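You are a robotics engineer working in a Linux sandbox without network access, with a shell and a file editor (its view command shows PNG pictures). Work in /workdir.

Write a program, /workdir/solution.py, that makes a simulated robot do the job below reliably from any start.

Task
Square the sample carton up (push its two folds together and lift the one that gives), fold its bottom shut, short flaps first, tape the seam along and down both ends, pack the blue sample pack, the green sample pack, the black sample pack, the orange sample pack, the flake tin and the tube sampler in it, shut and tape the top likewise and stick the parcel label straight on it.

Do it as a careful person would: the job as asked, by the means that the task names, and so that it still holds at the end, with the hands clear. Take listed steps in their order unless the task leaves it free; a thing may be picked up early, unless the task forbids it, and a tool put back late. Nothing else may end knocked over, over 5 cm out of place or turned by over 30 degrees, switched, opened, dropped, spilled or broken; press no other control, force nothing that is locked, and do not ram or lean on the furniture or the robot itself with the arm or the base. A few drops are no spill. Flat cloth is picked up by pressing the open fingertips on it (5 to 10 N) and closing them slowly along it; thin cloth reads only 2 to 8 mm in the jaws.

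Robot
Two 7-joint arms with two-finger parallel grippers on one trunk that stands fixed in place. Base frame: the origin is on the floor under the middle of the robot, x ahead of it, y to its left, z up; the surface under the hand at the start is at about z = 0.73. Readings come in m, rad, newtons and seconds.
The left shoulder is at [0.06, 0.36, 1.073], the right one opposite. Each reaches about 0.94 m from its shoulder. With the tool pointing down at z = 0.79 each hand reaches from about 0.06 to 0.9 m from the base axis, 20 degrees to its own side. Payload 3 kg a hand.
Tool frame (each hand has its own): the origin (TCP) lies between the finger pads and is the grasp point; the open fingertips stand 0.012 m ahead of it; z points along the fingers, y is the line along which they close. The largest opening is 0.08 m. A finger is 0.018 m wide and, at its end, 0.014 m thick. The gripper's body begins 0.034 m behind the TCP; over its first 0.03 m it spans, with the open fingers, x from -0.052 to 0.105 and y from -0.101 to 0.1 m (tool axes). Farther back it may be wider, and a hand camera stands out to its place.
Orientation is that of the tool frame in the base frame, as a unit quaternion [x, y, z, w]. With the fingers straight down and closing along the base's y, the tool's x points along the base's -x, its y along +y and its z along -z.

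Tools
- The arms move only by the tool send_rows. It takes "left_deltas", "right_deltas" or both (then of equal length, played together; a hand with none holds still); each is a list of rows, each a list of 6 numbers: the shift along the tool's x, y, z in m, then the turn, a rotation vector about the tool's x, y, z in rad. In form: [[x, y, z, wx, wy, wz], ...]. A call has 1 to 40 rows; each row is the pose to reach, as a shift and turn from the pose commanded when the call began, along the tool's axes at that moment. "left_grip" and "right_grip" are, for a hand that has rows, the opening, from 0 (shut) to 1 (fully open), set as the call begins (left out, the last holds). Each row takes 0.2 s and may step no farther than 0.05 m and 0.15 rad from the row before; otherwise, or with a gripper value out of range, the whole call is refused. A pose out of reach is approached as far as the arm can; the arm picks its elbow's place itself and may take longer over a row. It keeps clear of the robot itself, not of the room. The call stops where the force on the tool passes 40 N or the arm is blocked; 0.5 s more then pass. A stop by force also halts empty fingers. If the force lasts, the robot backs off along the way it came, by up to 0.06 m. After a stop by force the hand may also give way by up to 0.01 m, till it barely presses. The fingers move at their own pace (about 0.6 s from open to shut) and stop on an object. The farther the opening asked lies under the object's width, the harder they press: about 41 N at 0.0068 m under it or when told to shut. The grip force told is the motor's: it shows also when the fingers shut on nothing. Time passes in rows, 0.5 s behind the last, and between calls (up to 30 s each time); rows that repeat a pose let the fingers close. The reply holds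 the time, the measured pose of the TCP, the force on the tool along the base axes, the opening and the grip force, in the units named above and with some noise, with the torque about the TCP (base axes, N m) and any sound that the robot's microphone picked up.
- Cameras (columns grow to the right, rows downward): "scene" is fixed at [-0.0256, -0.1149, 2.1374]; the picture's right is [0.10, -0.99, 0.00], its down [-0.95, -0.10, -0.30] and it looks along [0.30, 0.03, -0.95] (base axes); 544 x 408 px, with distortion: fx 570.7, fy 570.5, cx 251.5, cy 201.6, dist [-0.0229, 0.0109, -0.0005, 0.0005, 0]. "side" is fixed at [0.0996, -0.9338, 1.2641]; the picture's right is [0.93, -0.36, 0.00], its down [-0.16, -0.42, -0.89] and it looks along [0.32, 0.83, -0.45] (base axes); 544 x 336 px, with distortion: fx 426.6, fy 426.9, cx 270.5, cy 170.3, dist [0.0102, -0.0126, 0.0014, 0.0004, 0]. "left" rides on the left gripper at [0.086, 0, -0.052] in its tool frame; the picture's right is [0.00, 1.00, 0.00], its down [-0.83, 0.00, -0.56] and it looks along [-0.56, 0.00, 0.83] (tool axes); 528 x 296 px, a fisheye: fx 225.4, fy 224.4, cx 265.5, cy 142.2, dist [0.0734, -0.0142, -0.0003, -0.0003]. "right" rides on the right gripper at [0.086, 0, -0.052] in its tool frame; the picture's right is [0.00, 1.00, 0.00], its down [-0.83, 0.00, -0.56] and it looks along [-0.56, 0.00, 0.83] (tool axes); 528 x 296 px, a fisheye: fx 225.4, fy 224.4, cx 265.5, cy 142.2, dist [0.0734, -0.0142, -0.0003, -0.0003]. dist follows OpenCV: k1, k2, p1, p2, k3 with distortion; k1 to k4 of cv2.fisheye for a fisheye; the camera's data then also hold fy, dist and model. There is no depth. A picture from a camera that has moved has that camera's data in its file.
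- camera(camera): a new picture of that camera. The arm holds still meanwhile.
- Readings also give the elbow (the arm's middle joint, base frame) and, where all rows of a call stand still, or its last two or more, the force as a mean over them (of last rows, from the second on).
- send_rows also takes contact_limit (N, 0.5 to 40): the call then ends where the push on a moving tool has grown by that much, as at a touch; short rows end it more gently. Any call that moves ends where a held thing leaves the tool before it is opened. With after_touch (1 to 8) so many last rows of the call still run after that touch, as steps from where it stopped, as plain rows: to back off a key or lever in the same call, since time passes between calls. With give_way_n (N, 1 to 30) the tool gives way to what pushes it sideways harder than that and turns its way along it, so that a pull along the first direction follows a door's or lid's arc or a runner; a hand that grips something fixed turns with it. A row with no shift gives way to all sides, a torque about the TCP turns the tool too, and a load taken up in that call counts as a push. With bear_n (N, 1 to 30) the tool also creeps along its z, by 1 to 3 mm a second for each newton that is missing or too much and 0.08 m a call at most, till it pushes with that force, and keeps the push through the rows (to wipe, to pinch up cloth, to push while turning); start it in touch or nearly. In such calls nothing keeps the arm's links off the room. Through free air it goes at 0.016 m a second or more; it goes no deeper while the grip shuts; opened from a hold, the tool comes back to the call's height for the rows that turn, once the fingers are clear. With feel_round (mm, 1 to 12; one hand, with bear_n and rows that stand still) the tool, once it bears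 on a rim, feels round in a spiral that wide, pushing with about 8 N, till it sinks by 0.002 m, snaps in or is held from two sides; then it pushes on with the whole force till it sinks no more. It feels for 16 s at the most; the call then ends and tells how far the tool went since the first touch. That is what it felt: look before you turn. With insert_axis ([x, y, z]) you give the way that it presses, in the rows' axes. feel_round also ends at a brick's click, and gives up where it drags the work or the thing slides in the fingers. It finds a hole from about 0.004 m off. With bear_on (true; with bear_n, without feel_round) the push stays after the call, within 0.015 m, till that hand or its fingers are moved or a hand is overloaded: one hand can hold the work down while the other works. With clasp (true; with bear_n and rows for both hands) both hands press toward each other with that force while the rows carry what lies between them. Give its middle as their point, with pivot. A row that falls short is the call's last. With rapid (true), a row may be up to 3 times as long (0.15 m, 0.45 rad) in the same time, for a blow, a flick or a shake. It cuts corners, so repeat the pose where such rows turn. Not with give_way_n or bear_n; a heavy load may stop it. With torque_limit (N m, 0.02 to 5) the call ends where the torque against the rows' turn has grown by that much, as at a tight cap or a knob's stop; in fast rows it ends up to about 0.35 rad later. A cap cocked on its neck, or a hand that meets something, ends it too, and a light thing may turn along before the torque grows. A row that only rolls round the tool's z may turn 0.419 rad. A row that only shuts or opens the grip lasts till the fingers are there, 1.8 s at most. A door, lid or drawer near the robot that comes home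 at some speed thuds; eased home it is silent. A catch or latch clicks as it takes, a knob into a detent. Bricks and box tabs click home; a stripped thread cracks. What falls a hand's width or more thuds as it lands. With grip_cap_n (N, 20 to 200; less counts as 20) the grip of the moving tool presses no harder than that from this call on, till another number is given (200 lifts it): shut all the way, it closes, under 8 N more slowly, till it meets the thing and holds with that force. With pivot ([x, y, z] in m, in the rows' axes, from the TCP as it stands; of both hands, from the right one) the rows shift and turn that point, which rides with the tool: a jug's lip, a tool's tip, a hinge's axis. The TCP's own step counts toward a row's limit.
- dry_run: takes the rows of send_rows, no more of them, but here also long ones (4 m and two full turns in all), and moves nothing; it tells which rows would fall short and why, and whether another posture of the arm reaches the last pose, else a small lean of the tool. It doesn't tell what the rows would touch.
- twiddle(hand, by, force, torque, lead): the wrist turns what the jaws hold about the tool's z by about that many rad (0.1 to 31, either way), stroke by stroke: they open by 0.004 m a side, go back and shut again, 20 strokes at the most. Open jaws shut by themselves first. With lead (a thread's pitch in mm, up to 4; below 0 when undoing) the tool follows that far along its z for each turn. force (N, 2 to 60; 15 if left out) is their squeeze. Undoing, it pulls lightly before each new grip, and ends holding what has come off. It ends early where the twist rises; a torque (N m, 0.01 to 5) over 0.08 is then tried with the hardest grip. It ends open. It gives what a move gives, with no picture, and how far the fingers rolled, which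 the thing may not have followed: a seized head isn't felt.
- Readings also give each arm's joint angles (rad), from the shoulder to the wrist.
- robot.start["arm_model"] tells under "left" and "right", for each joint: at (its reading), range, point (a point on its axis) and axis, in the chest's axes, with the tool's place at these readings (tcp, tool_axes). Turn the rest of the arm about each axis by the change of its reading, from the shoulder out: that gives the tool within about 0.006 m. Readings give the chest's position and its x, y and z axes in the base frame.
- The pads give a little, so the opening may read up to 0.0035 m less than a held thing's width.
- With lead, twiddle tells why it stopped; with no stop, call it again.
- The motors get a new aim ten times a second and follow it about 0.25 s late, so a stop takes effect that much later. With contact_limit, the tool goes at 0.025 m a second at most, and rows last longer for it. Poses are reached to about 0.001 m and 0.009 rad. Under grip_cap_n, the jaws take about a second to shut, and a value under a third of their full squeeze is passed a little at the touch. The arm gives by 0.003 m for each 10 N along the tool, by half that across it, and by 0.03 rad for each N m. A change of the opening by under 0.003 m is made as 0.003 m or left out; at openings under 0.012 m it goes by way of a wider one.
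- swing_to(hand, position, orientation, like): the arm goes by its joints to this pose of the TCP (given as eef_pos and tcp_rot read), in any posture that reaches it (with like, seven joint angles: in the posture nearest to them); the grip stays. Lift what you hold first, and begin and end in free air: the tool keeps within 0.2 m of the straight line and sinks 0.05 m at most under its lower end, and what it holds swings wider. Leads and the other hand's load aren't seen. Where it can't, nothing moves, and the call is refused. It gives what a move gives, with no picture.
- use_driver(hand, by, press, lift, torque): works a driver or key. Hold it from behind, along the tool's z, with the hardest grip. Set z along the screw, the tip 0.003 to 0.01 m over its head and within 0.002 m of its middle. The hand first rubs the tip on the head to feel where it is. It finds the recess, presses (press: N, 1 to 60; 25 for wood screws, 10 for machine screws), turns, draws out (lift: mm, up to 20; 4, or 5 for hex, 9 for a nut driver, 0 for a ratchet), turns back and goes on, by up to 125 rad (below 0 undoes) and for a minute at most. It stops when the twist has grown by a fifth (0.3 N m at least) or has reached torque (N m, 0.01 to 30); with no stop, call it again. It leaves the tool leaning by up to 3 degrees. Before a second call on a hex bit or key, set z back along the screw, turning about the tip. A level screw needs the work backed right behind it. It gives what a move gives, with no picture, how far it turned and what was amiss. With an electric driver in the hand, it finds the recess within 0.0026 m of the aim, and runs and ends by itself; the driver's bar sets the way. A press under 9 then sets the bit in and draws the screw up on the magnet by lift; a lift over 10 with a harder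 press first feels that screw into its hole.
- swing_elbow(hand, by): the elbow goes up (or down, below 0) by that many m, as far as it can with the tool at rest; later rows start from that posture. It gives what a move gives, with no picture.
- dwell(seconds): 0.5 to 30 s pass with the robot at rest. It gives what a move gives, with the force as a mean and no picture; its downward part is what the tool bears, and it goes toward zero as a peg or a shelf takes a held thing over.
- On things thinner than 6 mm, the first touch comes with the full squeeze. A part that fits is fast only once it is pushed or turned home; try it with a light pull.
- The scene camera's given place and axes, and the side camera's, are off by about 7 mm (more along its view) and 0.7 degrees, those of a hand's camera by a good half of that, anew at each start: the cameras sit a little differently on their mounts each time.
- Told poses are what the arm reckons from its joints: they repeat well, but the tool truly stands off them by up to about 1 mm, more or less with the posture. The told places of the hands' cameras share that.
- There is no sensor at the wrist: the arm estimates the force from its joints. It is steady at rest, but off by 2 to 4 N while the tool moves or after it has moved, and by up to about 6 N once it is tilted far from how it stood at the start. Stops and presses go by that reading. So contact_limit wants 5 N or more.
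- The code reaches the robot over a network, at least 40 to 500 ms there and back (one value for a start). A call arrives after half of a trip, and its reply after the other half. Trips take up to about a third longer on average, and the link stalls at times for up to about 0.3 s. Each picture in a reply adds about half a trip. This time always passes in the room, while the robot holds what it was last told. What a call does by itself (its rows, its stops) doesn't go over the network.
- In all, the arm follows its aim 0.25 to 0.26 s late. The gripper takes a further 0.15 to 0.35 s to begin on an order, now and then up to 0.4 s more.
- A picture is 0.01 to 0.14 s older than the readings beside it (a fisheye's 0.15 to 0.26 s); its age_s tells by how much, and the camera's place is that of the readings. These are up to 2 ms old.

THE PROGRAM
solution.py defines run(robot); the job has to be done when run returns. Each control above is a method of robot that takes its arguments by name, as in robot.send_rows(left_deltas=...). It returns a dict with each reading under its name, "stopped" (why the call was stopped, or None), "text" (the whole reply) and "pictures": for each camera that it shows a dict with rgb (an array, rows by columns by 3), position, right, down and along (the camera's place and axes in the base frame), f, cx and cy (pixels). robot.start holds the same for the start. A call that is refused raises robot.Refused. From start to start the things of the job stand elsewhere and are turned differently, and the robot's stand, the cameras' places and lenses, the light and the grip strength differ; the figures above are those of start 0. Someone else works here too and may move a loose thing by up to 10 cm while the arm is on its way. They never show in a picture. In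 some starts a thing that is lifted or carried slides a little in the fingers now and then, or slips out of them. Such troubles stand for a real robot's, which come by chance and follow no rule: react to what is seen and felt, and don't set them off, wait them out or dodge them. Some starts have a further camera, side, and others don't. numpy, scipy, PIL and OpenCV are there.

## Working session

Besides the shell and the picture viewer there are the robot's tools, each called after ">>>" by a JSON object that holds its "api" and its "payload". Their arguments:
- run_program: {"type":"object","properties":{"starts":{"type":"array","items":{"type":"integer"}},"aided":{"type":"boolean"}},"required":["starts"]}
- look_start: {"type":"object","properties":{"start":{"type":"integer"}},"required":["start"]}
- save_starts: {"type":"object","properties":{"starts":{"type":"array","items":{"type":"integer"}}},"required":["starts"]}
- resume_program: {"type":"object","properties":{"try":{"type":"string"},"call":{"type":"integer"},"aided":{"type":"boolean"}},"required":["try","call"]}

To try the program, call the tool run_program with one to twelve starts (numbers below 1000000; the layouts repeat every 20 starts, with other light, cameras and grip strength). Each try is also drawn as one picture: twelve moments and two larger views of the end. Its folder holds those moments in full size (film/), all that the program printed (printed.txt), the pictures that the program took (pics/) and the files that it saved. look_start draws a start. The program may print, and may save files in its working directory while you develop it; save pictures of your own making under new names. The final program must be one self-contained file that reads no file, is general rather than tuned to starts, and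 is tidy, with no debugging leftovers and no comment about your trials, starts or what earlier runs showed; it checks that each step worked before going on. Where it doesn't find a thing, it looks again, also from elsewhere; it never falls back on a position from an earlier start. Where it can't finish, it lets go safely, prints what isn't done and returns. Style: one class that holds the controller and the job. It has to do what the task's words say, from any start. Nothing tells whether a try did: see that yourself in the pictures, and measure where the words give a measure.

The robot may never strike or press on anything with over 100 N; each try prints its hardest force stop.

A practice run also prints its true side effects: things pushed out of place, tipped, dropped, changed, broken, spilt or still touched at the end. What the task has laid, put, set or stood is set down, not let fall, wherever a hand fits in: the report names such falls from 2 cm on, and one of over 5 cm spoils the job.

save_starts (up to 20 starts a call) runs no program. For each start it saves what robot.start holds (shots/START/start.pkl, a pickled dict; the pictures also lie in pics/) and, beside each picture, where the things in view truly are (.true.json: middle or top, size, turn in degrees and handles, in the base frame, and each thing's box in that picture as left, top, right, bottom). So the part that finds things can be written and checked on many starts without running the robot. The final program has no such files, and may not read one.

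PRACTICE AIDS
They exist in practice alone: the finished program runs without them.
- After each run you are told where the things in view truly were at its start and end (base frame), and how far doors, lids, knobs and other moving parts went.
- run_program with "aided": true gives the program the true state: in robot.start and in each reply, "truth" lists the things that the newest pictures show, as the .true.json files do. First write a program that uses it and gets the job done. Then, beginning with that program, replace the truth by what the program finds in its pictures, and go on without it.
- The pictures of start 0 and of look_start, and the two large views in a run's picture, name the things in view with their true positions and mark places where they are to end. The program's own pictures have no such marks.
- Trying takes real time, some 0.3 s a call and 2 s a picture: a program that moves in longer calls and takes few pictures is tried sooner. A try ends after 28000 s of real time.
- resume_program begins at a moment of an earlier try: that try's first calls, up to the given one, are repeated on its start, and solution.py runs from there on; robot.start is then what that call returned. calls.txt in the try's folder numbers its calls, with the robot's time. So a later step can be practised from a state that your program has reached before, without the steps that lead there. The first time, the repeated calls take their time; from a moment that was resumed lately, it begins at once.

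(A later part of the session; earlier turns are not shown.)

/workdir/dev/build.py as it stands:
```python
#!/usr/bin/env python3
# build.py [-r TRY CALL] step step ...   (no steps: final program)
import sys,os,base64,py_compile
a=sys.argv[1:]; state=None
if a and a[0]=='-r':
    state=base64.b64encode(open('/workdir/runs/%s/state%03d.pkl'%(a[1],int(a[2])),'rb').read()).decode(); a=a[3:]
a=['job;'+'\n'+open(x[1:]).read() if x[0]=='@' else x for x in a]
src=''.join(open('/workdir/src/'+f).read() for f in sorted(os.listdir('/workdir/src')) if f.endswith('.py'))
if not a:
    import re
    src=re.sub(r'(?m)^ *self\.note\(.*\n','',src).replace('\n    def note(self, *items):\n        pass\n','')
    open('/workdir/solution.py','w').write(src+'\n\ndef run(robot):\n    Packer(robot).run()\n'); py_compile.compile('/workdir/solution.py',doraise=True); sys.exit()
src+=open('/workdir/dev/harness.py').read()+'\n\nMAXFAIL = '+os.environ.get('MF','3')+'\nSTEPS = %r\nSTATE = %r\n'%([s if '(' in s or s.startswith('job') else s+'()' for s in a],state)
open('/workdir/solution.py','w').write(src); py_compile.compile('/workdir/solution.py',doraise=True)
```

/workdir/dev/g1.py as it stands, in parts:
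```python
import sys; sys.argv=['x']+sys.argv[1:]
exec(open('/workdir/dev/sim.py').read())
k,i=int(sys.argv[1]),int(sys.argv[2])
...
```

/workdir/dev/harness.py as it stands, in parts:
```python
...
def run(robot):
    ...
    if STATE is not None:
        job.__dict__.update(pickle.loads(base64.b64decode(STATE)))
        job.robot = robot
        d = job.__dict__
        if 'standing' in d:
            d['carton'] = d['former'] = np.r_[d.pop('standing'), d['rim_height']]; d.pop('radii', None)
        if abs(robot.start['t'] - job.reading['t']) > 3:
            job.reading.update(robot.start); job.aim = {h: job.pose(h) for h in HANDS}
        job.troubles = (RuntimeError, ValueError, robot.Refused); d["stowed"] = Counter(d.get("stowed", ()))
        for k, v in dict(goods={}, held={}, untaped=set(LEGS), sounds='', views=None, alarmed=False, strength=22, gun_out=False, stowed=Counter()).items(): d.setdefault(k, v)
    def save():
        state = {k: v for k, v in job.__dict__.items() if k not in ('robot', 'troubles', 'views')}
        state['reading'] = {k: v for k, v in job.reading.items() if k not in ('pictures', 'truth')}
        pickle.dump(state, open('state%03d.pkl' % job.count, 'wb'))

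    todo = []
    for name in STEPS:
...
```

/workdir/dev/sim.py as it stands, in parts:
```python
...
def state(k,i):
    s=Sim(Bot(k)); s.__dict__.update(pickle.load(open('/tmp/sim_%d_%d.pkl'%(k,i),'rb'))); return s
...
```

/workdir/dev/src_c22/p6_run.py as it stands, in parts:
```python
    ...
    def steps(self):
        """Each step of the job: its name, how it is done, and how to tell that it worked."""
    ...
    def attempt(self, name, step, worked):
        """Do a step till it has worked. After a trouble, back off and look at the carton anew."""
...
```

>>> {"api": "run_program", "payload": {"starts": [121,132,136,104], "aided": true}}

```text
start 121: the program ran to its end; ended at 109 s after 56 calls; force stops 0; side effects: none; picture: runs/088_start121/film.png
truly, at the start (base frame, m): sample carton middle [0.449, 0.003, 0.732], turned -93.0 degrees; sample pack middle [0.306, 0.204, 0.752], turned 0.0 degrees; sample carton inside top [0.405, 0.005, 0.813], turned -93.0 degrees; sample pack middle [0.394, 0.203, 0.752], turned 0.0 degrees; sample pack middle [0.482, 0.203, 0.752], turned 0.0 degrees; sample pack middle [0.57, 0.203, 0.752], turned 0.0 degrees; flake tin middle [0.358, 0.326, 0.753], turned -90.0 degrees; tube sampler middle [0.508, 0.325, 0.757], turned -90.0 degrees; parcel label middle [0.391, -0.509, 0.805], turned -98.0 degrees; sample board middle [0.438, 0.255, 0.735], turned -90.0 degrees; sample carton back top flap middle [0.533, -0.161, 0.741], turned to 0.0 degrees (shut 90.0, open 0.0); carton leaflet middle [0.722, 0.063, 0.863], turned -91.0 degrees; sample carton front top flap middle [0.54, -0.002, 0.732], turned to 0.0 degrees (shut 90.0, open 0.0); sample carton back wall middle [0.441,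 -0.157, 0.741], turned to 178.0 degrees (shut 90.0, open 0.0); sample carton left top flap middle [0.538, 0.033, 0.738], turned to 0.0 degrees (shut 90.0, open 0.0); sample carton right wall middle [0.44, -0.192, 0.735], turned to 2.0 degrees (shut 90.0, open 0.0)
truly, at the end (base frame, m): sample pack middle [0.306, 0.204, 0.752], turned 0.0 degrees; sample carton inside top [0.412, 0.004, 0.813], turned -94.0 degrees; sample pack middle [0.394, 0.203, 0.752], turned 0.0 degrees; sample pack middle [0.482, 0.203, 0.752], turned 0.0 degrees; sample pack middle [0.57, 0.203, 0.752], turned 0.0 degrees; flake tin middle [0.358, 0.326, 0.753], turned -90.0 degrees; tube sampler middle [0.508, 0.325, 0.757], turned -90.0 degrees; parcel label middle [0.447, -0.113, 0.743], turned -94.0 degrees; sample carton front bottom flap middle [0.365, 0.007, 0.732], turned to 0.0 degrees (shut 90.0, open 0.0); sample carton left bottom flap middle [0.371, 0.042, 0.738], turned to 0.0 degrees (shut 90.0, open 0.0); sample carton back bottom flap middle [0.355, -0.153, 0.741], turned to 0.0 degrees (shut 90.0, open 0.0); sample carton left wall middle [0.458, 0.036, 0.738], turned to 2.0 degrees (shut 90.0, open 0.0); sample carton back wall middle [0.446, -0.158, 0.741], turned to 178.0 degrees (shut 90.0, open 0.0); sample carton right bottom flap middle [0.356, -0.188, 0.735], turned to -0.0 degrees (shut 90.0, open 0.0); sample carton right wall middle [0.444, -0.194, 0.735], turned to 2.0 degrees (shut 90.0, open 0.0); sample carton front top flap middle [0.547, -0.005, 0.732], turned to 0.1 degrees (shut 90.0, open 0.0)
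truly, parts that move: sample carton back top flap turns from 90 (shut) to 0 (open) degrees: 0 at the start, 0 to 0.1 on the way, 0.1 at the end; sample carton front top flap turns from 90 (shut) to 0 (open) degrees: 0 at the start, 0 to 0.1 on the way, 0.1 at the end; sample carton back wall turns from 90 (shut) to 0 (open) degrees: 178 at the start, 178 to 178 on the way, 178 at the end; sample carton left top flap turns from 90 (shut) to 0 (open) degrees: 0 at the start, 0 to 0 on the way, 0 at the end; sample carton right wall turns from 90 (shut) to 0 (open) degrees: 2 at the start, 2 to 2 on the way, 2 at the end; sample carton left wall turns from 90 (shut) to 0 (open) degrees: 2 at the start, 2 to 2 on the way, 2 at the end; sample carton left bottom flap turns from 90 (shut) to 0 (open) degrees: 0 at the start, 0 to 0 on the way, 0 at the end; sample carton right bottom flap turns from 90 (shut) to 0 (open) degrees: -0 at the start, -0 to -0 on the way, -0 at the end
done: call 56 t=109

start 132: the program ran to its end; ended at 153 s after 69 calls; force stops 0; side effects: none; picture: runs/088_start132/film.png
truly, at the start (base frame, m): sample carton middle [0.507, 0.053, 0.732], turned -103.0 degrees; sample pack middle [0.343, 0.264, 0.752], turned -1.0 degrees; sample carton inside top [0.464, 0.063, 0.813], turned -103.0 degrees; sample pack middle [0.431, 0.262, 0.752], turned -1.0 degrees; sample pack middle [0.519, 0.26, 0.752], turned -1.0 degrees; sample pack middle [0.607, 0.258, 0.752], turned -1.0 degrees; flake tin middle [0.398, 0.384, 0.753], turned -91.0 degrees; tube sampler middle [0.548, 0.381, 0.757], turned -91.0 degrees; parcel label middle [0.509, -0.457, 0.805], turned -94.0 degrees; sample carton back wall middle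 [0.472, -0.103, 0.741], turned to 178.0 degrees (shut 90.0, open 0.0); sample carton back top flap middle [0.561, -0.123, 0.741], turned to 0.0 degrees (shut 90.0, open 0.0); sample carton back bottom flap middle [0.383, -0.083, 0.741], turned to 0.0 degrees (shut 90.0, open 0.0); sample board middle [0.476, 0.313, 0.735], turned -91.0 degrees; sample carton front top flap middle [0.596, 0.032, 0.732], turned to 0.0 degrees (shut 90.0, open 0.0); sample carton left wall middle [0.515, 0.087, 0.738], turned to 2.0 degrees (shut 90.0, open 0.0); sample carton left top flap middle [0.6, 0.068, 0.738], turned to 0.0 degrees (shut 90.0, open 0.0)
truly, at the end (base frame, m): sample pack middle [0.343, 0.264, 0.752], turned -1.0 degrees; sample carton inside top [0.466, 0.065, 0.813], turned -104.0 degrees; sample pack middle [0.431, 0.262, 0.752], turned -1.0 degrees; sample pack middle [0.519, 0.26, 0.752], turned -1.0 degrees; sample pack middle [0.607, 0.258, 0.752], turned -1.0 degrees; flake tin middle [0.398, 0.384, 0.753], turned -91.0 degrees; tube sampler middle [0.548, 0.381, 0.757], turned -91.0 degrees; parcel label middle [0.46, -0.137, 0.743], turned 75.0 degrees; sample carton back bottom flap middle [0.381, -0.078, 0.741], turned to 0.0 degrees (shut 90.0, open 0.0); sample carton front bottom flap middle [0.421, 0.077, 0.732], turned to 0.0 degrees (shut 90.0, open 0.0); sample carton left bottom flap middle [0.433, 0.11, 0.738], turned to 0.0 degrees (shut 90.0, open 0.0); sample carton back wall middle [0.47, -0.101, 0.741], turned to 178.0 degrees (shut 90.0, open 0.0); sample carton right bottom flap middle [0.377, -0.113, 0.735], turned to 0.0 degrees (shut 90.0, open 0.0); sample carton left wall middle [0.518, 0.088, 0.738], turned to 2.0 degrees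 (shut 90.0, open 0.0); sample carton right wall middle [0.461, -0.135, 0.735], turned to 2.0 degrees (shut 90.0, open 0.0); sample carton back top flap middle [0.558, -0.123, 0.741], turned to 0.0 degrees (shut 90.0, open 0.0)
truly, parts that move: sample carton back wall turns from 90 (shut) to 0 (open) degrees: 178 at the start, 178 to 178 on the way, 178 at the end; sample carton back top flap turns from 90 (shut) to 0 (open) degrees: 0 at the start, 0 to 0 on the way, 0 at the end; sample carton back bottom flap turns from 90 (shut) to 0 (open) degrees: 0 at the start, 0 to 0 on the way, 0 at the end; sample carton front top flap turns from 90 (shut) to 0 (open) degrees: 0 at the start, 0 to 0 on the way, 0 at the end; sample carton left wall turns from 90 (shut) to 0 (open) degrees: 2 at the start, 2 to 2 on the way, 2 at the end; sample carton left top flap turns from 90 (shut) to 0 (open) degrees: 0 at the start, 0 to 0 on the way, 0 at the end; sample carton left bottom flap turns from 90 (shut) to 0 (open) degrees: 0 at the start, 0 to 0 on the way, 0 at the end; sample carton front bottom flap turns from 90 (shut) to 0 (open) degrees: 0 at the start, 0 to 0 on the way, 0 at the end
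done: call 69 t=152

start 136: the program ran to its end; ended at 125 s after 61 calls; force stops 1, the hardest at 40 N; side effects: none; picture: runs/088_start136/film.png
truly, at the start (base frame, m): sample carton middle [0.538, 0.045, 0.732], turned -84.0 degrees; sample pack middle [0.401, 0.263, 0.752], turned -3.0 degrees; sample carton inside top [0.493, 0.04, 0.813], turned -84.0 degrees; sample pack middle [0.489, 0.258, 0.752], turned -3.0 degrees; sample pack middle [0.576, 0.253, 0.752], turned -3.0 degrees; sample pack middle [0.664, 0.248, 0.752], turned -3.0 degrees; flake tin middle [0.459, 0.382, 0.753], turned -93.0 degrees; tube sampler middle [0.609, 0.374, 0.757], turned -93.0 degrees; parcel label middle [0.544, -0.461, 0.805], turned -95.0 degrees; sample board middle [0.535, 0.308, 0.735], turned -93.0 degrees; sample carton back wall middle [0.556, -0.114, 0.741], turned to 178.0 degrees (shut 90.0, open 0.0); sample carton right wall middle [0.56, -0.149, 0.735], turned to 2.0 degrees (shut 90.0, open 0.0); sample carton back top flap middle [0.647, -0.104, 0.741], turned to 0.0 degrees (shut 90.0, open 0.0); sample carton back bottom flap middle [0.465, -0.125, 0.741], turned to 0.0 degrees (shut 90.0, open 0.0); sample carton left bottom flap middle [0.447, 0.07, 0.738], turned to 0.0 degrees (shut 90.0, open 0.0); sample carton left wall middle [0.534, 0.079, 0.738], turned to 2.0 degrees (shut 90.0, open 0.0)
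truly, at the end (base frame, m): sample pack middle [0.401, 0.263, 0.752], turned -3.0 degrees; sample carton inside top [0.513, 0.055, 0.813], turned -94.0 degrees; sample pack middle [0.489, 0.258, 0.752], turned -3.0 degrees; sample pack middle [0.576, 0.253, 0.752], turned -3.0 degrees; sample pack middle [0.664, 0.248, 0.752], turned -3.0 degrees; flake tin middle [0.459, 0.382, 0.753], turned -93.0 degrees; tube sampler middle [0.609, 0.374, 0.757], turned -93.0 degrees; parcel label middle [0.54, -0.148, 0.743], turned 86.0 degrees; sample carton front bottom flap middle [0.467, 0.059, 0.732], turned to 0.0 degrees (shut 90.0, open 0.0); sample carton back bottom flap middle [0.456, -0.101, 0.741], turned to 0.0 degrees (shut 90.0, open 0.0); sample carton left bottom flap middle [0.473, 0.093, 0.738], turned to 0.0 degrees (shut 90.0, open 0.0); sample carton back wall middle [0.547, -0.107, 0.741], turned to 178.0 degrees (shut 90.0, open 0.0); sample carton left wall middle [0.56, 0.087, 0.738], turned to 2.0 degrees (shut 90.0, open 0.0); sample carton right bottom flap middle [0.457, -0.136, 0.735], turned to 0.0 degrees (shut 90.0, open 0.0); sample carton right wall middle [0.545, -0.142, 0.735], turned to 2.0 degrees (shut 90.0, open 0.0); sample carton front top flap middle [0.649, 0.046, 0.732], turned to 0.0 degrees (shut 90.0, open 0.0)
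truly, parts that move: sample carton back wall turns from 90 (shut) to 0 (open) degrees: 178 at the start, 178 to 178 on the way, 178 at the end; sample carton right wall turns from 90 (shut) to 0 (open) degrees: 2 at the start, 2 to 2 on the way, 2 at the end; sample carton back top flap turns from 90 (shut) to 0 (open) degrees: 0 at the start, 0 to 0 on the way, 0 at the end; sample carton back bottom flap turns from 90 (shut) to 0 (open) degrees: 0 at the start, 0 to 0 on the way, 0 at the end; sample carton left bottom flap turns from 90 (shut) to 0 (open) degrees: 0 at the start, 0 to 0 on the way, 0 at the end; sample carton left wall turns from 90 (shut) to 0 (open) degrees: 2 at the start, 2 to 2 on the way, 2 at the end; sample carton right bottom flap turns from 90 (shut) to 0 (open) degrees: -0 at the start, -0 to -0 on the way, 0 at the end; sample carton front bottom flap turns from 90 (shut) to 0 (open) degrees: 0 at the start, 0 to 0 on the way, 0 at the end
done: call 61 t=125

start 104: the program ran to its end; ended at 117 s after 56 calls; force stops 0; side effects: none; picture: runs/088_start104/film.png
truly, at the start (base frame, m): sample pack middle [0.309, 0.193, 0.752], turned 3.0 degrees; sample carton inside top [0.518, -0.081, 0.813], turned 178.0 degrees; sample pack middle [0.396, 0.198, 0.752], turned 3.0 degrees; sample pack middle [0.484, 0.203, 0.752], turned 3.0 degrees; sample pack middle [0.572, 0.207, 0.752], turned 3.0 degrees; flake tin middle [0.354, 0.317, 0.753], turned -87.0 degrees; tube sampler middle [0.503, 0.326, 0.757], turned -87.0 degrees; parcel label middle [0.439, -0.508, 0.805], turned -93.0 degrees; sample carton left top flap middle [0.548, -0.214, 0.738], turned to 0.0 degrees (shut 90.0, open 0.0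); sample carton left wall middle [0.551, -0.126, 0.738], turned to 2.0 degrees (shut 90.0, open 0.0); sample carton front top flap middle [0.513, -0.216, 0.732], turned to 0.0 degrees (shut 90.0, open 0.0); sample board middle [0.437, 0.252, 0.735], turned -87.0 degrees; red tape gun middle [0.418, -0.323, 0.759], turned 2.0 degrees; sample carton left bottom flap middle [0.554, -0.039, 0.738], turned to 0.0 degrees (shut 90.0, open 0.0); muslin middle [0.613, 0.49, 0.752], its own corners [[0.62, 0.526, 0.731], [0.713, 0.522, 0.75], [0.549, 0.49, 0.772], [0.479, 0.506, 0.735]], 20% lying open; sample carton front bottom flap middle [0.52, -0.034, 0.732], turned to 0.0 degrees (shut 90.0, open 0.0)
truly, at the end (base frame, m): sample pack middle [0.309, 0.193, 0.752], turned 3.0 degrees; sample carton inside top [0.528, -0.096, 0.813], turned 170.0 degrees; sample pack middle [0.396, 0.198, 0.752], turned 3.0 degrees; sample pack middle [0.484, 0.203, 0.752], turned 3.0 degrees; sample pack middle [0.572, 0.207, 0.752], turned 3.0 degrees; flake tin middle [0.354, 0.317, 0.753], turned -87.0 degrees; tube sampler middle [0.503, 0.326, 0.757], turned -87.0 degrees; parcel label middle [0.326, -0.106, 0.743], turned -10.0 degrees; sample carton right bottom flap middle [0.343, -0.019, 0.735], turned to 0.0 degrees (shut 90.0, open 0.0); sample carton back bottom flap middle [0.379, -0.022, 0.741], turned to 0.0 degrees (shut 90.0, open 0.0); sample carton back wall middle [0.363, -0.112, 0.741], turned to 178.0 degrees (shut 90.0, open 0.0); sample carton back top flap middle [0.347, -0.202, 0.741], turned to 0.1 degrees (shut 90.0, open 0.0); label feeder middle [0.465, -0.509, 0.767], turned -93.0 degrees; sample carton front bottom flap middle [0.536, -0.05, 0.732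], turned to 0.0 degrees (shut 90.0, open 0.0); sample carton left bottom flap middle [0.57, -0.059, 0.738], turned to 0.0 degrees (shut 90.0, open 0.0); sample carton left wall middle [0.555, -0.146, 0.738], turned to 2.0 degrees (shut 90.0, open 0.0)
truly, parts that move: sample carton left top flap turns from 90 (shut) to 0 (open) degrees: 0 at the start, 0 to 0 on the way, 0 at the end; sample carton left wall turns from 90 (shut) to 0 (open) degrees: 2 at the start, 2 to 2 on the way, 2 at the end; sample carton front top flap turns from 90 (shut) to 0 (open) degrees: 0 at the start, -0.1 to 0 on the way, -0 at the end; sample carton left bottom flap turns from 90 (shut) to 0 (open) degrees: 0 at the start, 0 to 0 on the way, 0 at the end; sample carton front bottom flap turns from 90 (shut) to 0 (open) degrees: 0 at the start, 0 to 0 on the way, 0 at the end; sample carton back bottom flap turns from 90 (shut) to 0 (open) degrees: 0 at the start, 0 to 0 on the way, 0 at the end; sample carton back top flap turns from 90 (shut) to 0 (open) degrees: 0 at the start, 0 to 0.1 on the way, 0.1 at the end; sample carton right bottom flap turns from 90 (shut) to 0 (open) degrees: -0 at the start, -0 to -0 on the way, 0 at the end
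done: call 56 t=117
```

```bash
cd /workdir; for s in 136 104; do echo "--- $s"; sed -n '/==== job/,$p' runs/088_start$s/log.txt | grep -A1 -E "(s lay_label|bear<lay|squeeze<take|s take_label)" | grep -v "^--" | cut -c1-230; done; cat /tmp/simA.txt /tmp/simB.txt | cut -c1-200
```

```text
--- 136
#15 25s take_label<lay_label<<module>  r p[ 0.4748 -0.4553  0.8411] F[ 0.8 -2.2  0.1] o0.0400 
#16 26s take_label<lay_label<<module>  r p[ 0.4944 -0.4574  0.8121] F[ 0.3 -1.   0.7] o0.0400 
#17 29s take_label<lay_label<<module>  r p[ 0.5056 -0.4579  0.8323] F[ 1.3 -2.7 -2.1] o0.0400 
#18 30s squeeze<take_label<lay_label  r p[ 0.506  -0.4592  0.8354] F[ 4.  -1.   2.2] o0.0003 stopped in row 1 (right hand): the force on the tool passed its limit at 40 N (the readings are from after the stop); the commanded pose 
#19 35s take_label<lay_label<<module>  r p[ 0.5393 -0.4617  0.9844] F[-0.9 -2.6 -2.5] o0.0003 
#20 35s picture<take_label<lay_label right 
#29 55s lay_label<<module>  r p[ 0.5311 -0.1557  0.8652] F[ 0.  -1.4 -0.9] o0.0003 
      T label=[0.515,-0.159,0.809],96.0,75
#30 57s lay_label<<module>  r p[ 0.5313 -0.1558  0.8432] F[ 0.5 -0.3  0.3] o0.0003 
      T fT=0 label=[0.511,-0.16,0.793],96.0,42
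#31 61s lay_label<<module>  r p[ 0.5879 -0.1499  0.7814] F[ 0.6 -1.1 -0.2] o0.0003 
      T in=[0.494,0.04,0.814] label=[0.543,-0.156,0.762],96.0,0
#32 62s lay_label<<module>  r p[ 0.5879 -0.1499  0.7769] F[ 0.9 -0.2  2.1] o0.0003 stopped in row 5 (right hand): the force on the tool changed by as much as was asked; the commanded pose now lies on the row's line, as far along a
      T in=[0.496,0.04,0.817] label=[0.543,-0.155,0.758],95.0,2
#33 64s lay_label<<module>  r p[ 0.5822 -0.1493  0.7726] F[ 2.8 -1.5 -2.2] o0.0142 
      T in=[0.502,0.05,0.813] label=[0.537,-0.151,0.757],90.0,0
#34 65s lay_label<<module>  r p[ 0.5783 -0.1497  0.7736] F[ 3.5 -0.1 -1.7] o0.0222 
      T in=[0.504,0.051,0.813] label=[0.536,-0.15,0.757],89.0,0
#35 66s lay_label<<module>  r p[ 0.5751 -0.1503  0.7757] F[ 1.8 -0.8 -2.5] o0.0304 
      T in=[0.506,0.051,0.814] label=[0.537,-0.15,0.757],89.0,0
#36 68s lay_label<<module>  r p[ 0.5704 -0.1509  0.7768] F[ 1.4 -0.9 -2. ] o0.0394 
      T in=[0.508,0.052,0.813] label=[0.536,-0.149,0.757],88.0,0
#37 70s lay_label<<module>  r p[ 0.5668 -0.151   0.7779] F[ 2.1 -0.1 -1.7] o0.0474 
      T in=[0.51,0.053,0.813] label=[0.536,-0.149,0.757],87.0,0
#38 71s lay_label<<module>  r p[ 0.5623 -0.1517  0.7798] F[ 1.7 -2.  -1.9] o0.0563 
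      T in=[0.512,0.054,0.813] label=[0.536,-0.148,0.757],87.0,0
#39 74s lay_label<<module>  r p[ 0.5547 -0.1527  0.7645] F[ 2.6 -1.7  0.5] o0.0563 
      T in=[0.513,0.053,0.816] label=[0.531,-0.148,0.757],86.0,1
#40 77s bear<lay_label<<module>  r p[ 0.5549 -0.1524  0.7619] F[ 0.5 -2.6  8.5] o0.0562 
      T in=[0.513,0.052,0.817] label=[0.532,-0.148,0.756],86.0,2
#41 80s lay_label<<module>  r p[ 0.5543 -0.1525  0.8293] F[ 1.5 -0.7 -2.2] o0.0563 
      T in=[0.513,0.055,0.813] label=[0.54,-0.148,0.743],86.0,0
--- 104
#15 26s take_label<lay_label<<module>  r p[ 0.3654 -0.5074  0.8408] F[ 0.3 -1.5 -0.8] o0.0400 
#16 28s take_label<lay_label<<module>  r p[ 0.3858 -0.5086  0.8122] F[-1.   0.4 -1.9] o0.0400 
#17 30s take_label<lay_label<<module>  r p[ 0.3966 -0.5085  0.8323] F[-0.8 -1.  -1.4] o0.0400 
#18 32s squeeze<take_label<lay_label  r p[ 0.3965 -0.5088  0.8342] F[ 0.2 -1.6  2.4] o0.0003 
#19 37s take_label<lay_label<<module>  r p[ 0.4296 -0.5105  0.9846] F[-1.  -1.6 -2.2] o0.0003 
#20 37s picture<take_label<lay_label right 
#27 56s lay_label<<module>  r p[ 0.323  -0.0935  0.8651] F[ 0.5 -1.  -1.7] o0.0003 
      T label=[0.321,-0.077,0.812],-2.0,74
#28 58s lay_label<<module>  r p[ 0.3234 -0.0933  0.8436] F[ 0.1 -0.1 -1.4] o0.0003 
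      T label=[0.322,-0.072,0.794],-2.0,47
#29 61s lay_label<<module>  r p[ 0.3213 -0.1506  0.7814] F[-0.3 -2.2 -2.6] o0.0003 
      T in=[0.518,-0.08,0.813] label=[0.321,-0.106,0.763],-2.0,5
#30 63s lay_label<<module>  r p[ 0.3223 -0.1505  0.7747] F[ 0.3 -2.1  0.1] o0.0003 stopped in row 6 (right hand): the force on the tool changed by as much as was asked; the commanded pose now lies on the row's line, as far along a
      T c=[0.519,-0.128,0.735],177.0,2 in=[0.519,-0.083,0.817] label=[0.322,-0.107,0.758],-3.0,2
#31 65s lay_label<<module>  r p[ 0.3211 -0.1442  0.772 ] F[-0.2 -1.  -1.4] o0.0143 
      T c=[0.519,-0.134,0.732],172.0,0 in=[0.526,-0.09,0.813] label=[0.326,-0.1,0.758],-8.0,0
#32 66s lay_label<<module>  r p[ 0.3209 -0.1405  0.7732] F[ 0.7 -2.5 -1.2] o0.0224 
      T c=[0.519,-0.136,0.732],171.0,0 in=[0.526,-0.092,0.813] label=[0.326,-0.1,0.758],-9.0,0
#33 68s lay_label<<module>  r p[ 0.3214 -0.1368  0.7749] F[ 0.  -1.6 -1.4] o0.0312 
      T c=[0.52,-0.137,0.732],171.0,0 in=[0.527,-0.093,0.813] label=[0.326,-0.101,0.758],-9.0,0
#34 70s lay_label<<module>  r p[ 0.321  -0.1324  0.7766] F[ 0.7 -1.7 -2.3] o0.0393 
      T c=[0.519,-0.138,0.732],170.0,0 in=[0.527,-0.094,0.813] label=[0.326,-0.1,0.758],-9.0,0
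#35 71s lay_label<<module>  r p[ 0.321  -0.1286  0.7778] F[ 0.5 -1.8 -0.7] o0.0473 
      T c=[0.519,-0.139,0.732],170.0,0 in=[0.527,-0.095,0.813]
#36 73s lay_label<<module>  r p[ 0.3213 -0.1247  0.7796] F[ 0.9 -1.1 -1.8] o0.0564 
      T c=[0.519,-0.138,0.732],170.0,0 in=[0.527,-0.094,0.813]
#37 75s lay_label<<module>  r p[ 0.3219 -0.1176  0.7646] F[ 1.5  1.1 -0.1] o0.0564 
      T c=[0.52,-0.139,0.733],170.0,1 in=[0.527,-0.095,0.815] label=[0.327,-0.096,0.759],-9.0,1
#38 79s bear<lay_label<<module>  r p[ 0.3216 -0.1171  0.7606] F[-1.8 -2.2  8.5] o0.0556 
      T c=[0.52,-0.139,0.736],170.0,2 in=[0.525,-0.095,0.817] label=[0.327,-0.096,0.757],-10.0,2
#39 82s lay_label<<module>  r p[ 0.3217 -0.1164  0.8271] F[-1.9  0.6 -1.2] o0.0564 
      T c=[0.52,-0.139,0.732],170.0,0 in=[0.528,-0.095,0.814] label=[0.326,-0.106,0.743],-10.0,0
```

```bash
cd /workdir; sleep 120; cat /tmp/simA.txt /tmp/simB.txt | cut -c1-220; sed -n 120,140p dev/sim.py
```

```text
        s.worst,s.events=({},[]); s.verbose=VERBOSE and i>=first
        try: ok=s.attempt(*step)
        except SystemExit: ok=False
        bad=['%s %.0f %s %s'%(kind,v*1000,t,w) for kind,(v,t,w) in s.worst.items() if v<LIMIT[kind]]
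        ev=[e for e in dict.fromkeys(s.events) if SHOW or not e.startswith(('swing','place'))]
        if i>=first and (bad or ev): out.append('  %d: %s'%(i,'; '.join(ev+bad)))
        if i>=first-1: pickle.dump({a:b for a,b in s.__dict__.items() if a not in('robot','troubles')},open('/tmp/sim_%d_%d.pkl'%(k,i),'wb'))
        if not ok: break
    return '## %d %s cpu %.0f slides %d\n'%(k,'ok' if ok else 'FAILED %d'%i,time.process_time()-t0,s.slides)+''.join(o+'\n' for o in out)
def state(k,i):
    s=Sim(Bot(k)); s.__dict__.update(pickle.load(open('/tmp/sim_%d_%d.pkl'%(k,i),'rb'))); return s
def detail(f,plan,laden=False):
    tr={}
    for h,way in plan.items():
        room,post,t=f.rate(h,[way],SEEDS,laden); room=room.min(0); q=post[0]; o=[]; tr[h]=t[:,0]; lo,hi=f.arms[h]['range'].T
        for (p,a) in way:
            q,sl=f.solve(h,p[None],a[None],q,False); sl=np.where(sl,f.freedom(h,q),-2); b=f.balls(h,q)[0]; g=f.clearance(b)-f.radii(h,laden)
            o.append('%.2fq%d/%s:%.0f'%(sl[0],np.minimum(q[0]-lo,hi-q[0]).argmin()+1,NAMES[g.argmin()],g.min()*1000))
        print('  ',h,round(room[0],2),' '.join(o))
    if len(tr)==2:
        o=[]
```

```bash
cd /workdir; find /tmp -maxdepth 1 -name "sim_*" -mmin -10 | sed 's/.*sim_//; s/.pkl//' | sort -t_ -k1,1n -k2,2n | awk -F_ '{a[$1]=$2} END{for(k in a) print k, a[k]}'; sed -i 's/job.troubles = (RuntimeError, ValueError, robot.Refused); d\["stowed"\]/d.setdefault("barred", []); &/' dev/harness.py; MF=6 python3 dev/build.py 0-19
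```

```text
0 19
1 19
2 15
4 19
5 0
7 15
9 19
17 15
```

```bash
cd /workdir; pkill -f dev/sim.py; cat > /tmp/b.py <<'E'
import sys; sys.argv=['x']
exec(open('/workdir/dev/sim.py').read())
for k in (7,2):
    s=state(k,15); print(k,s.events, s.carton)
    for i in (16,):
        s.verbose=True; s.events=[]
        try: print(s.attempt(*s.steps()[i]))
        except BaseException as e: print('exit',repr(e))
E
python3 /tmp/b.py 2>&1 | cut -c1-200 | tail -40; tail -12 dev/sim.py; ls -la /tmp/sim_7_1[4-9].pkl
```

```text
     rank (0,) [ 0.354 -2.971]
   send_rows glide<approach<begin [0.464 0.044 0.946] [ 0.374 -0.204  0.946] 
     carton [  0.419  -0.08  -20.     90.    -58.    -58.    -58.    -58.      0.104] 1
   send_rows work<work<slide_for [0.464 0.044 0.896] [ 0.374 -0.204  0.896] 
   send_rows work<work<slide_for [0.464 0.044 0.836] [ 0.374 -0.204  0.836] 
   dwell work<work<slide_for [0.464 0.044 0.836] [ 0.374 -0.204  0.836] 
   send_rows work<work<slide_for [0.467 0.025 0.836] [ 0.421 -0.235  0.836] 
   send_rows work<work<slide_for [0.467 0.025 0.946] [ 0.421 -0.235  0.946] 
     rank (120,) [ 1.     1.     1.    -1.497]
   send_rows glide<approach<begin [0.38  0.005 1.052] [ 0.38  -0.215  1.052] 
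     carton [  0.444  -0.105 -10.     90.    -58.    -58.    -58.    -58.      0.104] 1
     carton [  0.419  -0.08  -20.     90.    -58.    -58.    -58.    -58.      0.104] 1
     places 363 [  0.444  -0.105 -10.   ] 0.8409414518553857
     rank (-1, 1, 'left') [ 0.541  0.131 -2.    -2.   ]
   send_rows glide<approach<fold_top [ 0.243 -0.069  0.966] [ 0.645 -0.14   0.966] 
     carton [  0.444  -0.105 -10.     90.    -58.    -58.    -58.    -58.      0.104] 1
   send_rows fold_top [ 0.243 -0.069  0.876] [ 0.645 -0.14   0.876] 
   send_rows fold_top [ 0.368 -0.091  0.842] [ 0.52  -0.118  0.842] 
   dwell fold_top [ 0.368 -0.091  0.842] [ 0.52  -0.118  0.842] 
   send_rows fold_top [ 0.368 -0.091  0.842] [ 0.544 -0.143  0.848] 
   send_rows fold_top [ 0.439 -0.064  0.913] [ 0.544 -0.143  0.848] 
   send_rows fold_top [ 0.45  -0.066  0.837] [ 0.544 -0.143  0.848] 
   send_rows bear<fold_top [ 0.45  -0.066  0.837] [ 0.544 -0.143  0.848] 
   send_rows fold_top [ 0.45  -0.066  0.837] [ 0.415 -0.271  0.876] 
   send_rows fold_top [ 0.45  -0.066  0.837] [ 0.437 -0.146  0.85 ] 
   send_rows bear<fold_top [ 0.45  -0.066  0.837] [ 0.437 -0.146  0.85 ] 
   send_rows fold_top [0.473 0.062 0.876] [ 0.437 -0.146  0.85 ] 
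   send_rows fold_top [ 0.451 -0.065  0.851] [ 0.437 -0.146  0.85 ] 
   dwell fold_top [ 0.451 -0.065  0.851] [ 0.437 -0.146  0.85 ] 
   send_rows fold_top [ 0.462 -0.     0.984] [ 0.426 -0.209  0.984] 
     rank (120,) [ 1.     1.     1.    -1.497]
   send_rows glide<approach<begin [0.381 0.005 1.051] [ 0.381 -0.215  1.051] 
     elbow [[-0.49  -0.578  1.207  2.297  0.594  1.147 -0.664]] [[ 0.019 -0.261  0.784  2.326  0.216  1.012 -0.377]]
   swing_elbow lift_elbows<glide<approach [0.381 0.005 1.051] [ 0.381 -0.215  1.051] 
     elbow [ 0.019 -0.261  0.784  2.326  0.216  1.012 -0.377]
     carton [  0.444  -0.105 -10.     90.     45.     85.     45.     85.      0.104] 1
     carton [  0.444  -0.105 -10.     90.    -58.     55.    -58.     55.      0.104] 1
     carton [  0.444  -0.105 -10.     90.    -58.     85.     45.     85.      0.104] 1
     carton [  0.444  -0.105 -10.     90.     45.     85.    -58.     85.      0.104] 1
True
        for l,r in zip(tr['left'],tr['right']):
            g=np.linalg.norm(l[:,None]-r[None],axis=2)-f.radii('right',laden)-f.radii('left')[:,None]; a,b=np.unravel_index(g.argmin(),g.shape); o.append('%s-%s:%.0f'%(NAMES[a],NAMES[b],g.min()*1000))
        print('   ',*o)
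LIMIT=dict(arms=0.002,thing=-0.002,joint=0.002); VERBOSE=SHOW=False
if __name__=='__main__' and sys.argv[0].endswith('sim.py'):
    a=sys.argv[1:]; first,last=0,99
    VERBOSE='-v' in a; SHOW='-p' in a; a=[x for x in a if x not in('-v','-p')]
    if a[0]=='-s': first,last=map(int,a[1].split('-')); a=a[2:]
    ks=[k for x in a for k in range(int(x.split('-')[0]),int(x.split('-')[-1])+1)]
    from multiprocessing import Pool
    with Pool(2) as p:
        for r in p.imap(partial(main,first=first,last=last),ks): print(r,end='',flush=True)
-rw-r--r-- 1 agent agent 2164740 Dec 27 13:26 /tmp/sim_7_14.pkl
-rw-r--r-- 1 agent agent 2164829 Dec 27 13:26 /tmp/sim_7_15.pkl
-rw-r--r-- 1 agent agent 2164888 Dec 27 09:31 /tmp/sim_7_16.pkl
-rw-r--r-- 1 agent agent 2163859 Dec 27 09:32 /tmp/sim_7_17.pkl
-rw-r--r-- 1 agent agent 2163891 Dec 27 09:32 /tmp/sim_7_18.pkl
-rw-r--r-- 1 agent agent 2163988 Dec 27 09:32 /tmp/sim_7_19.pkl
```

```bash
cd /workdir; (python3 dev/sim.py 0-19 > /tmp/simA.txt 2>&1 &); MF=6 python3 dev/build.py 0-19
```

```text
(no output)
```

>>> {"api": "run_program", "payload": {"starts": [127,136,132,140,142,144,145,148,149,154,155,158], "aided": true}}

```text
start 127: the program ran to its end; ended at 1391 s after 649 calls; force stops 0; side effects: wj label is still touched; picture: runs/089_start127/film.png
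truly, at the start (base frame, m): sample carton middle [0.489, 0.108, 0.732], turned -92.0 degrees; sample pack middle [0.313, 0.303, 0.752], turned 0.0 degrees; sample carton inside top [0.445, 0.109, 0.813], turned -92.0 degrees; sample pack middle [0.401, 0.303, 0.752], turned 0.0 degrees; sample pack middle [0.489, 0.303, 0.752], turned 0.0 degrees; sample pack middle [0.577, 0.303, 0.752], turned 0.0 degrees; flake tin middle [0.365, 0.425, 0.753], turned -90.0 degrees; tube sampler middle [0.515, 0.425, 0.757], turned -90.0 degrees; parcel label middle [0.508, -0.407, 0.805], turned -93.0 degrees; carton leaflet middle [0.751, -0.001, 0.863], turned -92.0 degrees; sample board middle [0.445, 0.355, 0.735], turned -90.0 degrees; sample carton back top flap middle [0.575, -0.055, 0.741], turned to 0.0 degrees (shut 90.0, open 0.0); sample carton front top flap middle [0.581, 0.104, 0.732], turned to 0.0 degrees (shut 90.0, open 0.0); sample carton left top flap middle [0.578, 0.14, 0.738], turned to 0.0 degrees (shut 90.0, open 0.0); sample carton back wall middle [0.484, -0.052, 0.741], turned to 178.0 degrees (shut 90.0, open 0.0); sample carton left wall middle [0.491, 0.143, 0.738], turned to 2.0 degrees (shut 90.0, open 0.0)
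truly, at the end (base frame, m): sample carton middle [0.443, -0.019, 0.782], turned 180.0 degrees; sample pack middle [0.388, 0.062, 0.749], turned -180.0 degrees; sample carton inside top [0.443, 0.063, 0.738], turned 180.0 degrees; sample pack middle [0.476, 0.062, 0.748], turned -180.0 degrees; sample pack middle [0.391, 0.064, 0.772], turned -180.0 degrees; sample pack middle [0.465, 0.059, 0.77], turned 180.0 degrees; flake tin middle [0.399, 0.063, 0.795], turned 0.0 degrees; tube sampler middle [0.456, 0.061, 0.797], turned 0.0 degrees; parcel label middle [0.41, -0.07, 1.012], turned 60.0 degrees; sample carton back top flap middle [0.442, 0.104, 0.833], turned to 90.2 degrees (shut 90.0, open 0.0); sample carton front top flap middle [0.443, 0.021, 0.833], turned to 90.2 degrees (shut 90.0, open 0.0); sample carton right top flap middle [0.366, 0.063, 0.829], turned to 89.9 degrees (shut 90.0, open 0.0); sample carton back wall middle [0.442, 0.145, 0.782], turned to 90.6 degrees (shut 90.0, open 0.0); sample carton left top flap middle [0.519, 0.062, 0.829], turned to 89.9 degrees (shut 90.0, open 0.0); sample carton right wall middle [0.326, 0.063, 0.782], turned to 89.4 degrees (shut 90.0, open 0.0); sample carton back bottom flap middle [0.442, 0.104, 0.732], turned to 90.0 degrees (shut 90.0, open 0.0)
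truly, parts that move: sample carton back top flap turns from 90 (shut) to 0 (open) degrees: 0 at the start, -102.3 to 90.5 on the way, 90.2 at the end; sample carton front top flap turns from 90 (shut) to 0 (open) degrees: 0 at the start, -102 to 90.3 on the way, 90.2 at the end; sample carton left top flap turns from 90 (shut) to 0 (open) degrees: 0 at the start, -99.2 to 100 on the way, 89.9 at the end; sample carton back wall turns from 90 (shut) to 0 (open) degrees: 178 at the start, 45 to 178 on the way, 90.6 at the end; sample carton left wall turns from 90 (shut) to 0 (open) degrees: 2 at the start, 2 to 135 on the way, 89.4 at the end; sample carton left bottom flap turns from 90 (shut) to 0 (open) degrees: 0 at the start, 0 to 134.7 on the way, 89.7 at the end; sample carton right bottom flap turns from 90 (shut) to 0 (open) degrees: -0 at the start, -0 to 132.7 on the way, 89.7 at the end; sample carton right top flap turns from 90 (shut) to 0 (open) degrees: -0 at the start, -98.9 to 93.4 on the way, 89.9 at the end
Trouble in packing the flake tin: stopped in row 3 (left hand): the held thing left the tool; the commanded pose is now the measured one
Trouble in packing the flake tin: stopped in row 3 (left hand): the held thing left the tool; the commanded pose is now the measured one
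Trouble in laying the label on: the label was not found
Trouble in laying the label on: the label was not found
Trouble in laying the label on: the label was not found
Trouble in laying the label on: the label was not found
CRASH SystemExit('too many misses') [('attempt', 2071), ('attempt', 2042), ('checked', 2069)]
FAILED 18 laying the label on call 649

start 136: the program ran to its end; ended at 970 s after 445 calls; force stops 0; side effects: none; picture: runs/089_start136/film.png
truly, at the start (base frame, m): sample carton middle [0.538, 0.045, 0.732], turned -84.0 degrees; sample pack middle [0.401, 0.263, 0.752], turned -3.0 degrees; sample carton inside top [0.493, 0.04, 0.813], turned -84.0 degrees; sample pack middle [0.489, 0.258, 0.752], turned -3.0 degrees; sample pack middle [0.576, 0.253, 0.752], turned -3.0 degrees; sample pack middle [0.664, 0.248, 0.752], turned -3.0 degrees; flake tin middle [0.459, 0.382, 0.753], turned -93.0 degrees; tube sampler middle [0.609, 0.374, 0.757], turned -93.0 degrees; parcel label middle [0.544, -0.461, 0.805], turned -95.0 degrees; sample board middle [0.535, 0.308, 0.735], turned -93.0 degrees; sample carton back wall middle [0.556, -0.114, 0.741], turned to 178.0 degrees (shut 90.0, open 0.0); sample carton right wall middle [0.56, -0.149, 0.735], turned to 2.0 degrees (shut 90.0, open 0.0); sample carton back top flap middle [0.647, -0.104, 0.741], turned to 0.0 degrees (shut 90.0, open 0.0); sample carton back bottom flap middle [0.465, -0.125, 0.741], turned to 0.0 degrees (shut 90.0, open 0.0); sample carton left bottom flap middle [0.447, 0.07, 0.738], turned to 0.0 degrees (shut 90.0, open 0.0); sample carton left wall middle [0.534, 0.079, 0.738], turned to 2.0 degrees (shut 90.0, open 0.0)
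truly, at the end (base frame, m): sample carton middle [0.514, 0.048, 0.782], turned -13.0 degrees; sample pack middle [0.554, -0.042, 0.749], turned -11.0 degrees; sample carton inside top [0.495, -0.032, 0.738], turned -13.0 degrees; sample pack middle [0.459, -0.019, 0.748], turned -13.0 degrees; sample pack middle [0.543, -0.043, 0.772], turned -14.0 degrees; sample pack middle [0.458, -0.022, 0.771], turned -14.0 degrees; flake tin middle [0.542, -0.04, 0.795], turned 167.0 degrees; tube sampler middle [0.456, -0.017, 0.799], turned 167.0 degrees; parcel label middle [0.484, -0.067, 0.835], turned 76.0 degrees; sample carton back top flap middle [0.486, -0.072, 0.833], turned to 90.1 degrees (shut 90.0, open 0.0); sample carton front top flap middle [0.505, 0.008, 0.833], turned to 90.1 degrees (shut 90.0, open 0.0); sample carton left top flap middle [0.421, -0.014, 0.829], turned to 89.8 degrees (shut 90.0, open 0.0); sample carton back wall middle [0.477, -0.111, 0.782], turned to 90.2 degrees (shut 90.0, open 0.0); sample carton right top flap middle [0.569, -0.049, 0.829], turned to 89.8 degrees (shut 90.0, open 0.0); sample carton left wall middle [0.382, -0.005, 0.782], turned to 89.8 degrees (shut 90.0, open 0.0); sample carton left bottom flap middle [0.421, -0.014, 0.735], turned to 89.7 degrees (shut 90.0, open 0.0)
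truly, parts that move: sample carton back wall turns from 90 (shut) to 0 (open) degrees: 178 at the start, 45 to 178 on the way, 90.2 at the end; sample carton right wall turns from 90 (shut) to 0 (open) degrees: 2 at the start, 2 to 135 on the way, 89.8 at the end; sample carton back top flap turns from 90 (shut) to 0 (open) degrees: 0 at the start, -101.8 to 90.8 on the way, 90.1 at the end; sample carton back bottom flap turns from 90 (shut) to 0 (open) degrees: 0 at the start, -103.2 to 90.3 on the way, 90 at the end; sample carton left bottom flap turns from 90 (shut) to 0 (open) degrees: 0 at the start, 0 to 133 on the way, 89.7 at the end; sample carton left wall turns from 90 (shut) to 0 (open) degrees: 2 at the start, 2 to 135 on the way, 89.8 at the end; sample carton right bottom flap turns from 90 (shut) to 0 (open) degrees: -0 at the start, -0 to 134 on the way, 89.7 at the end; sample carton left top flap turns from 90 (shut) to 0 (open) degrees: 0 at the start, -99.4 to 97.4 on the way, 89.8 at the end
done: call 445 t=970

start 132: the program ran to its end; ended at 1265 s after 554 calls; force stops 0; side effects: none; picture: runs/089_start132/film.png
truly, at the start (base frame, m): sample carton middle [0.507, 0.053, 0.732], turned -103.0 degrees; sample pack middle [0.343, 0.264, 0.752], turned -1.0 degrees; sample carton inside top [0.464, 0.063, 0.813], turned -103.0 degrees; sample pack middle [0.431, 0.262, 0.752], turned -1.0 degrees; sample pack middle [0.519, 0.26, 0.752], turned -1.0 degrees; sample pack middle [0.607, 0.258, 0.752], turned -1.0 degrees; flake tin middle [0.398, 0.384, 0.753], turned -91.0 degrees; tube sampler middle [0.548, 0.381, 0.757], turned -91.0 degrees; parcel label middle [0.509, -0.457, 0.805], turned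 -94.0 degrees; sample carton back wall middle [0.472, -0.103, 0.741], turned to 178.0 degrees (shut 90.0, open 0.0); sample carton back top flap middle [0.561, -0.123, 0.741], turned to 0.0 degrees (shut 90.0, open 0.0); sample carton back bottom flap middle [0.383, -0.083, 0.741], turned to 0.0 degrees (shut 90.0, open 0.0); sample board middle [0.476, 0.313, 0.735], turned -91.0 degrees; sample carton front top flap middle [0.596, 0.032, 0.732], turned to 0.0 degrees (shut 90.0, open 0.0); sample carton left wall middle [0.515, 0.087, 0.738], turned to 2.0 degrees (shut 90.0, open 0.0); sample carton left top flap middle [0.6, 0.068, 0.738], turned to 0.0 degrees (shut 90.0, open 0.0)
truly, at the end (base frame, m): sample carton middle [0.41, 0.092, 0.782], turned 30.0 degrees; sample pack middle [0.502, 0.055, 0.749], turned 30.0 degrees; sample carton inside top [0.451, 0.021, 0.738], turned 30.0 degrees; sample pack middle [0.416, 0.004, 0.748], turned 30.0 degrees; sample pack middle [0.491, 0.048, 0.772], turned 30.0 degrees; sample pack middle [0.414, 0.004, 0.771], turned 31.0 degrees; flake tin middle [0.487, 0.044, 0.795], turned -150.0 degrees; tube sampler middle [0.414, 0.004, 0.799], turned -150.0 degrees; parcel label middle [0.467, -0.004, 0.835], turned 120.0 degrees; sample carton left top flap middle [0.385, -0.016, 0.829], turned to 89.8 degrees (shut 90.0, open 0.0); sample carton front top flap middle [0.43, 0.057, 0.833], turned to 90.1 degrees (shut 90.0, open 0.0); sample carton back top flap middle [0.472, -0.014, 0.833], turned to 90.1 degrees (shut 90.0, open 0.0); sample carton right top flap middle [0.517, 0.059, 0.829], turned to 89.8 degrees (shut 90.0, open 0.0); sample carton left wall middle [0.35, -0.037, 0.782], turned to 89.7 degrees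 (shut 90.0, open 0.0); sample carton back wall middle [0.492, -0.049, 0.782], turned to 90.3 degrees (shut 90.0, open 0.0); sample carton right wall middle [0.552, 0.08, 0.782], turned to 89.7 degrees (shut 90.0, open 0.0)
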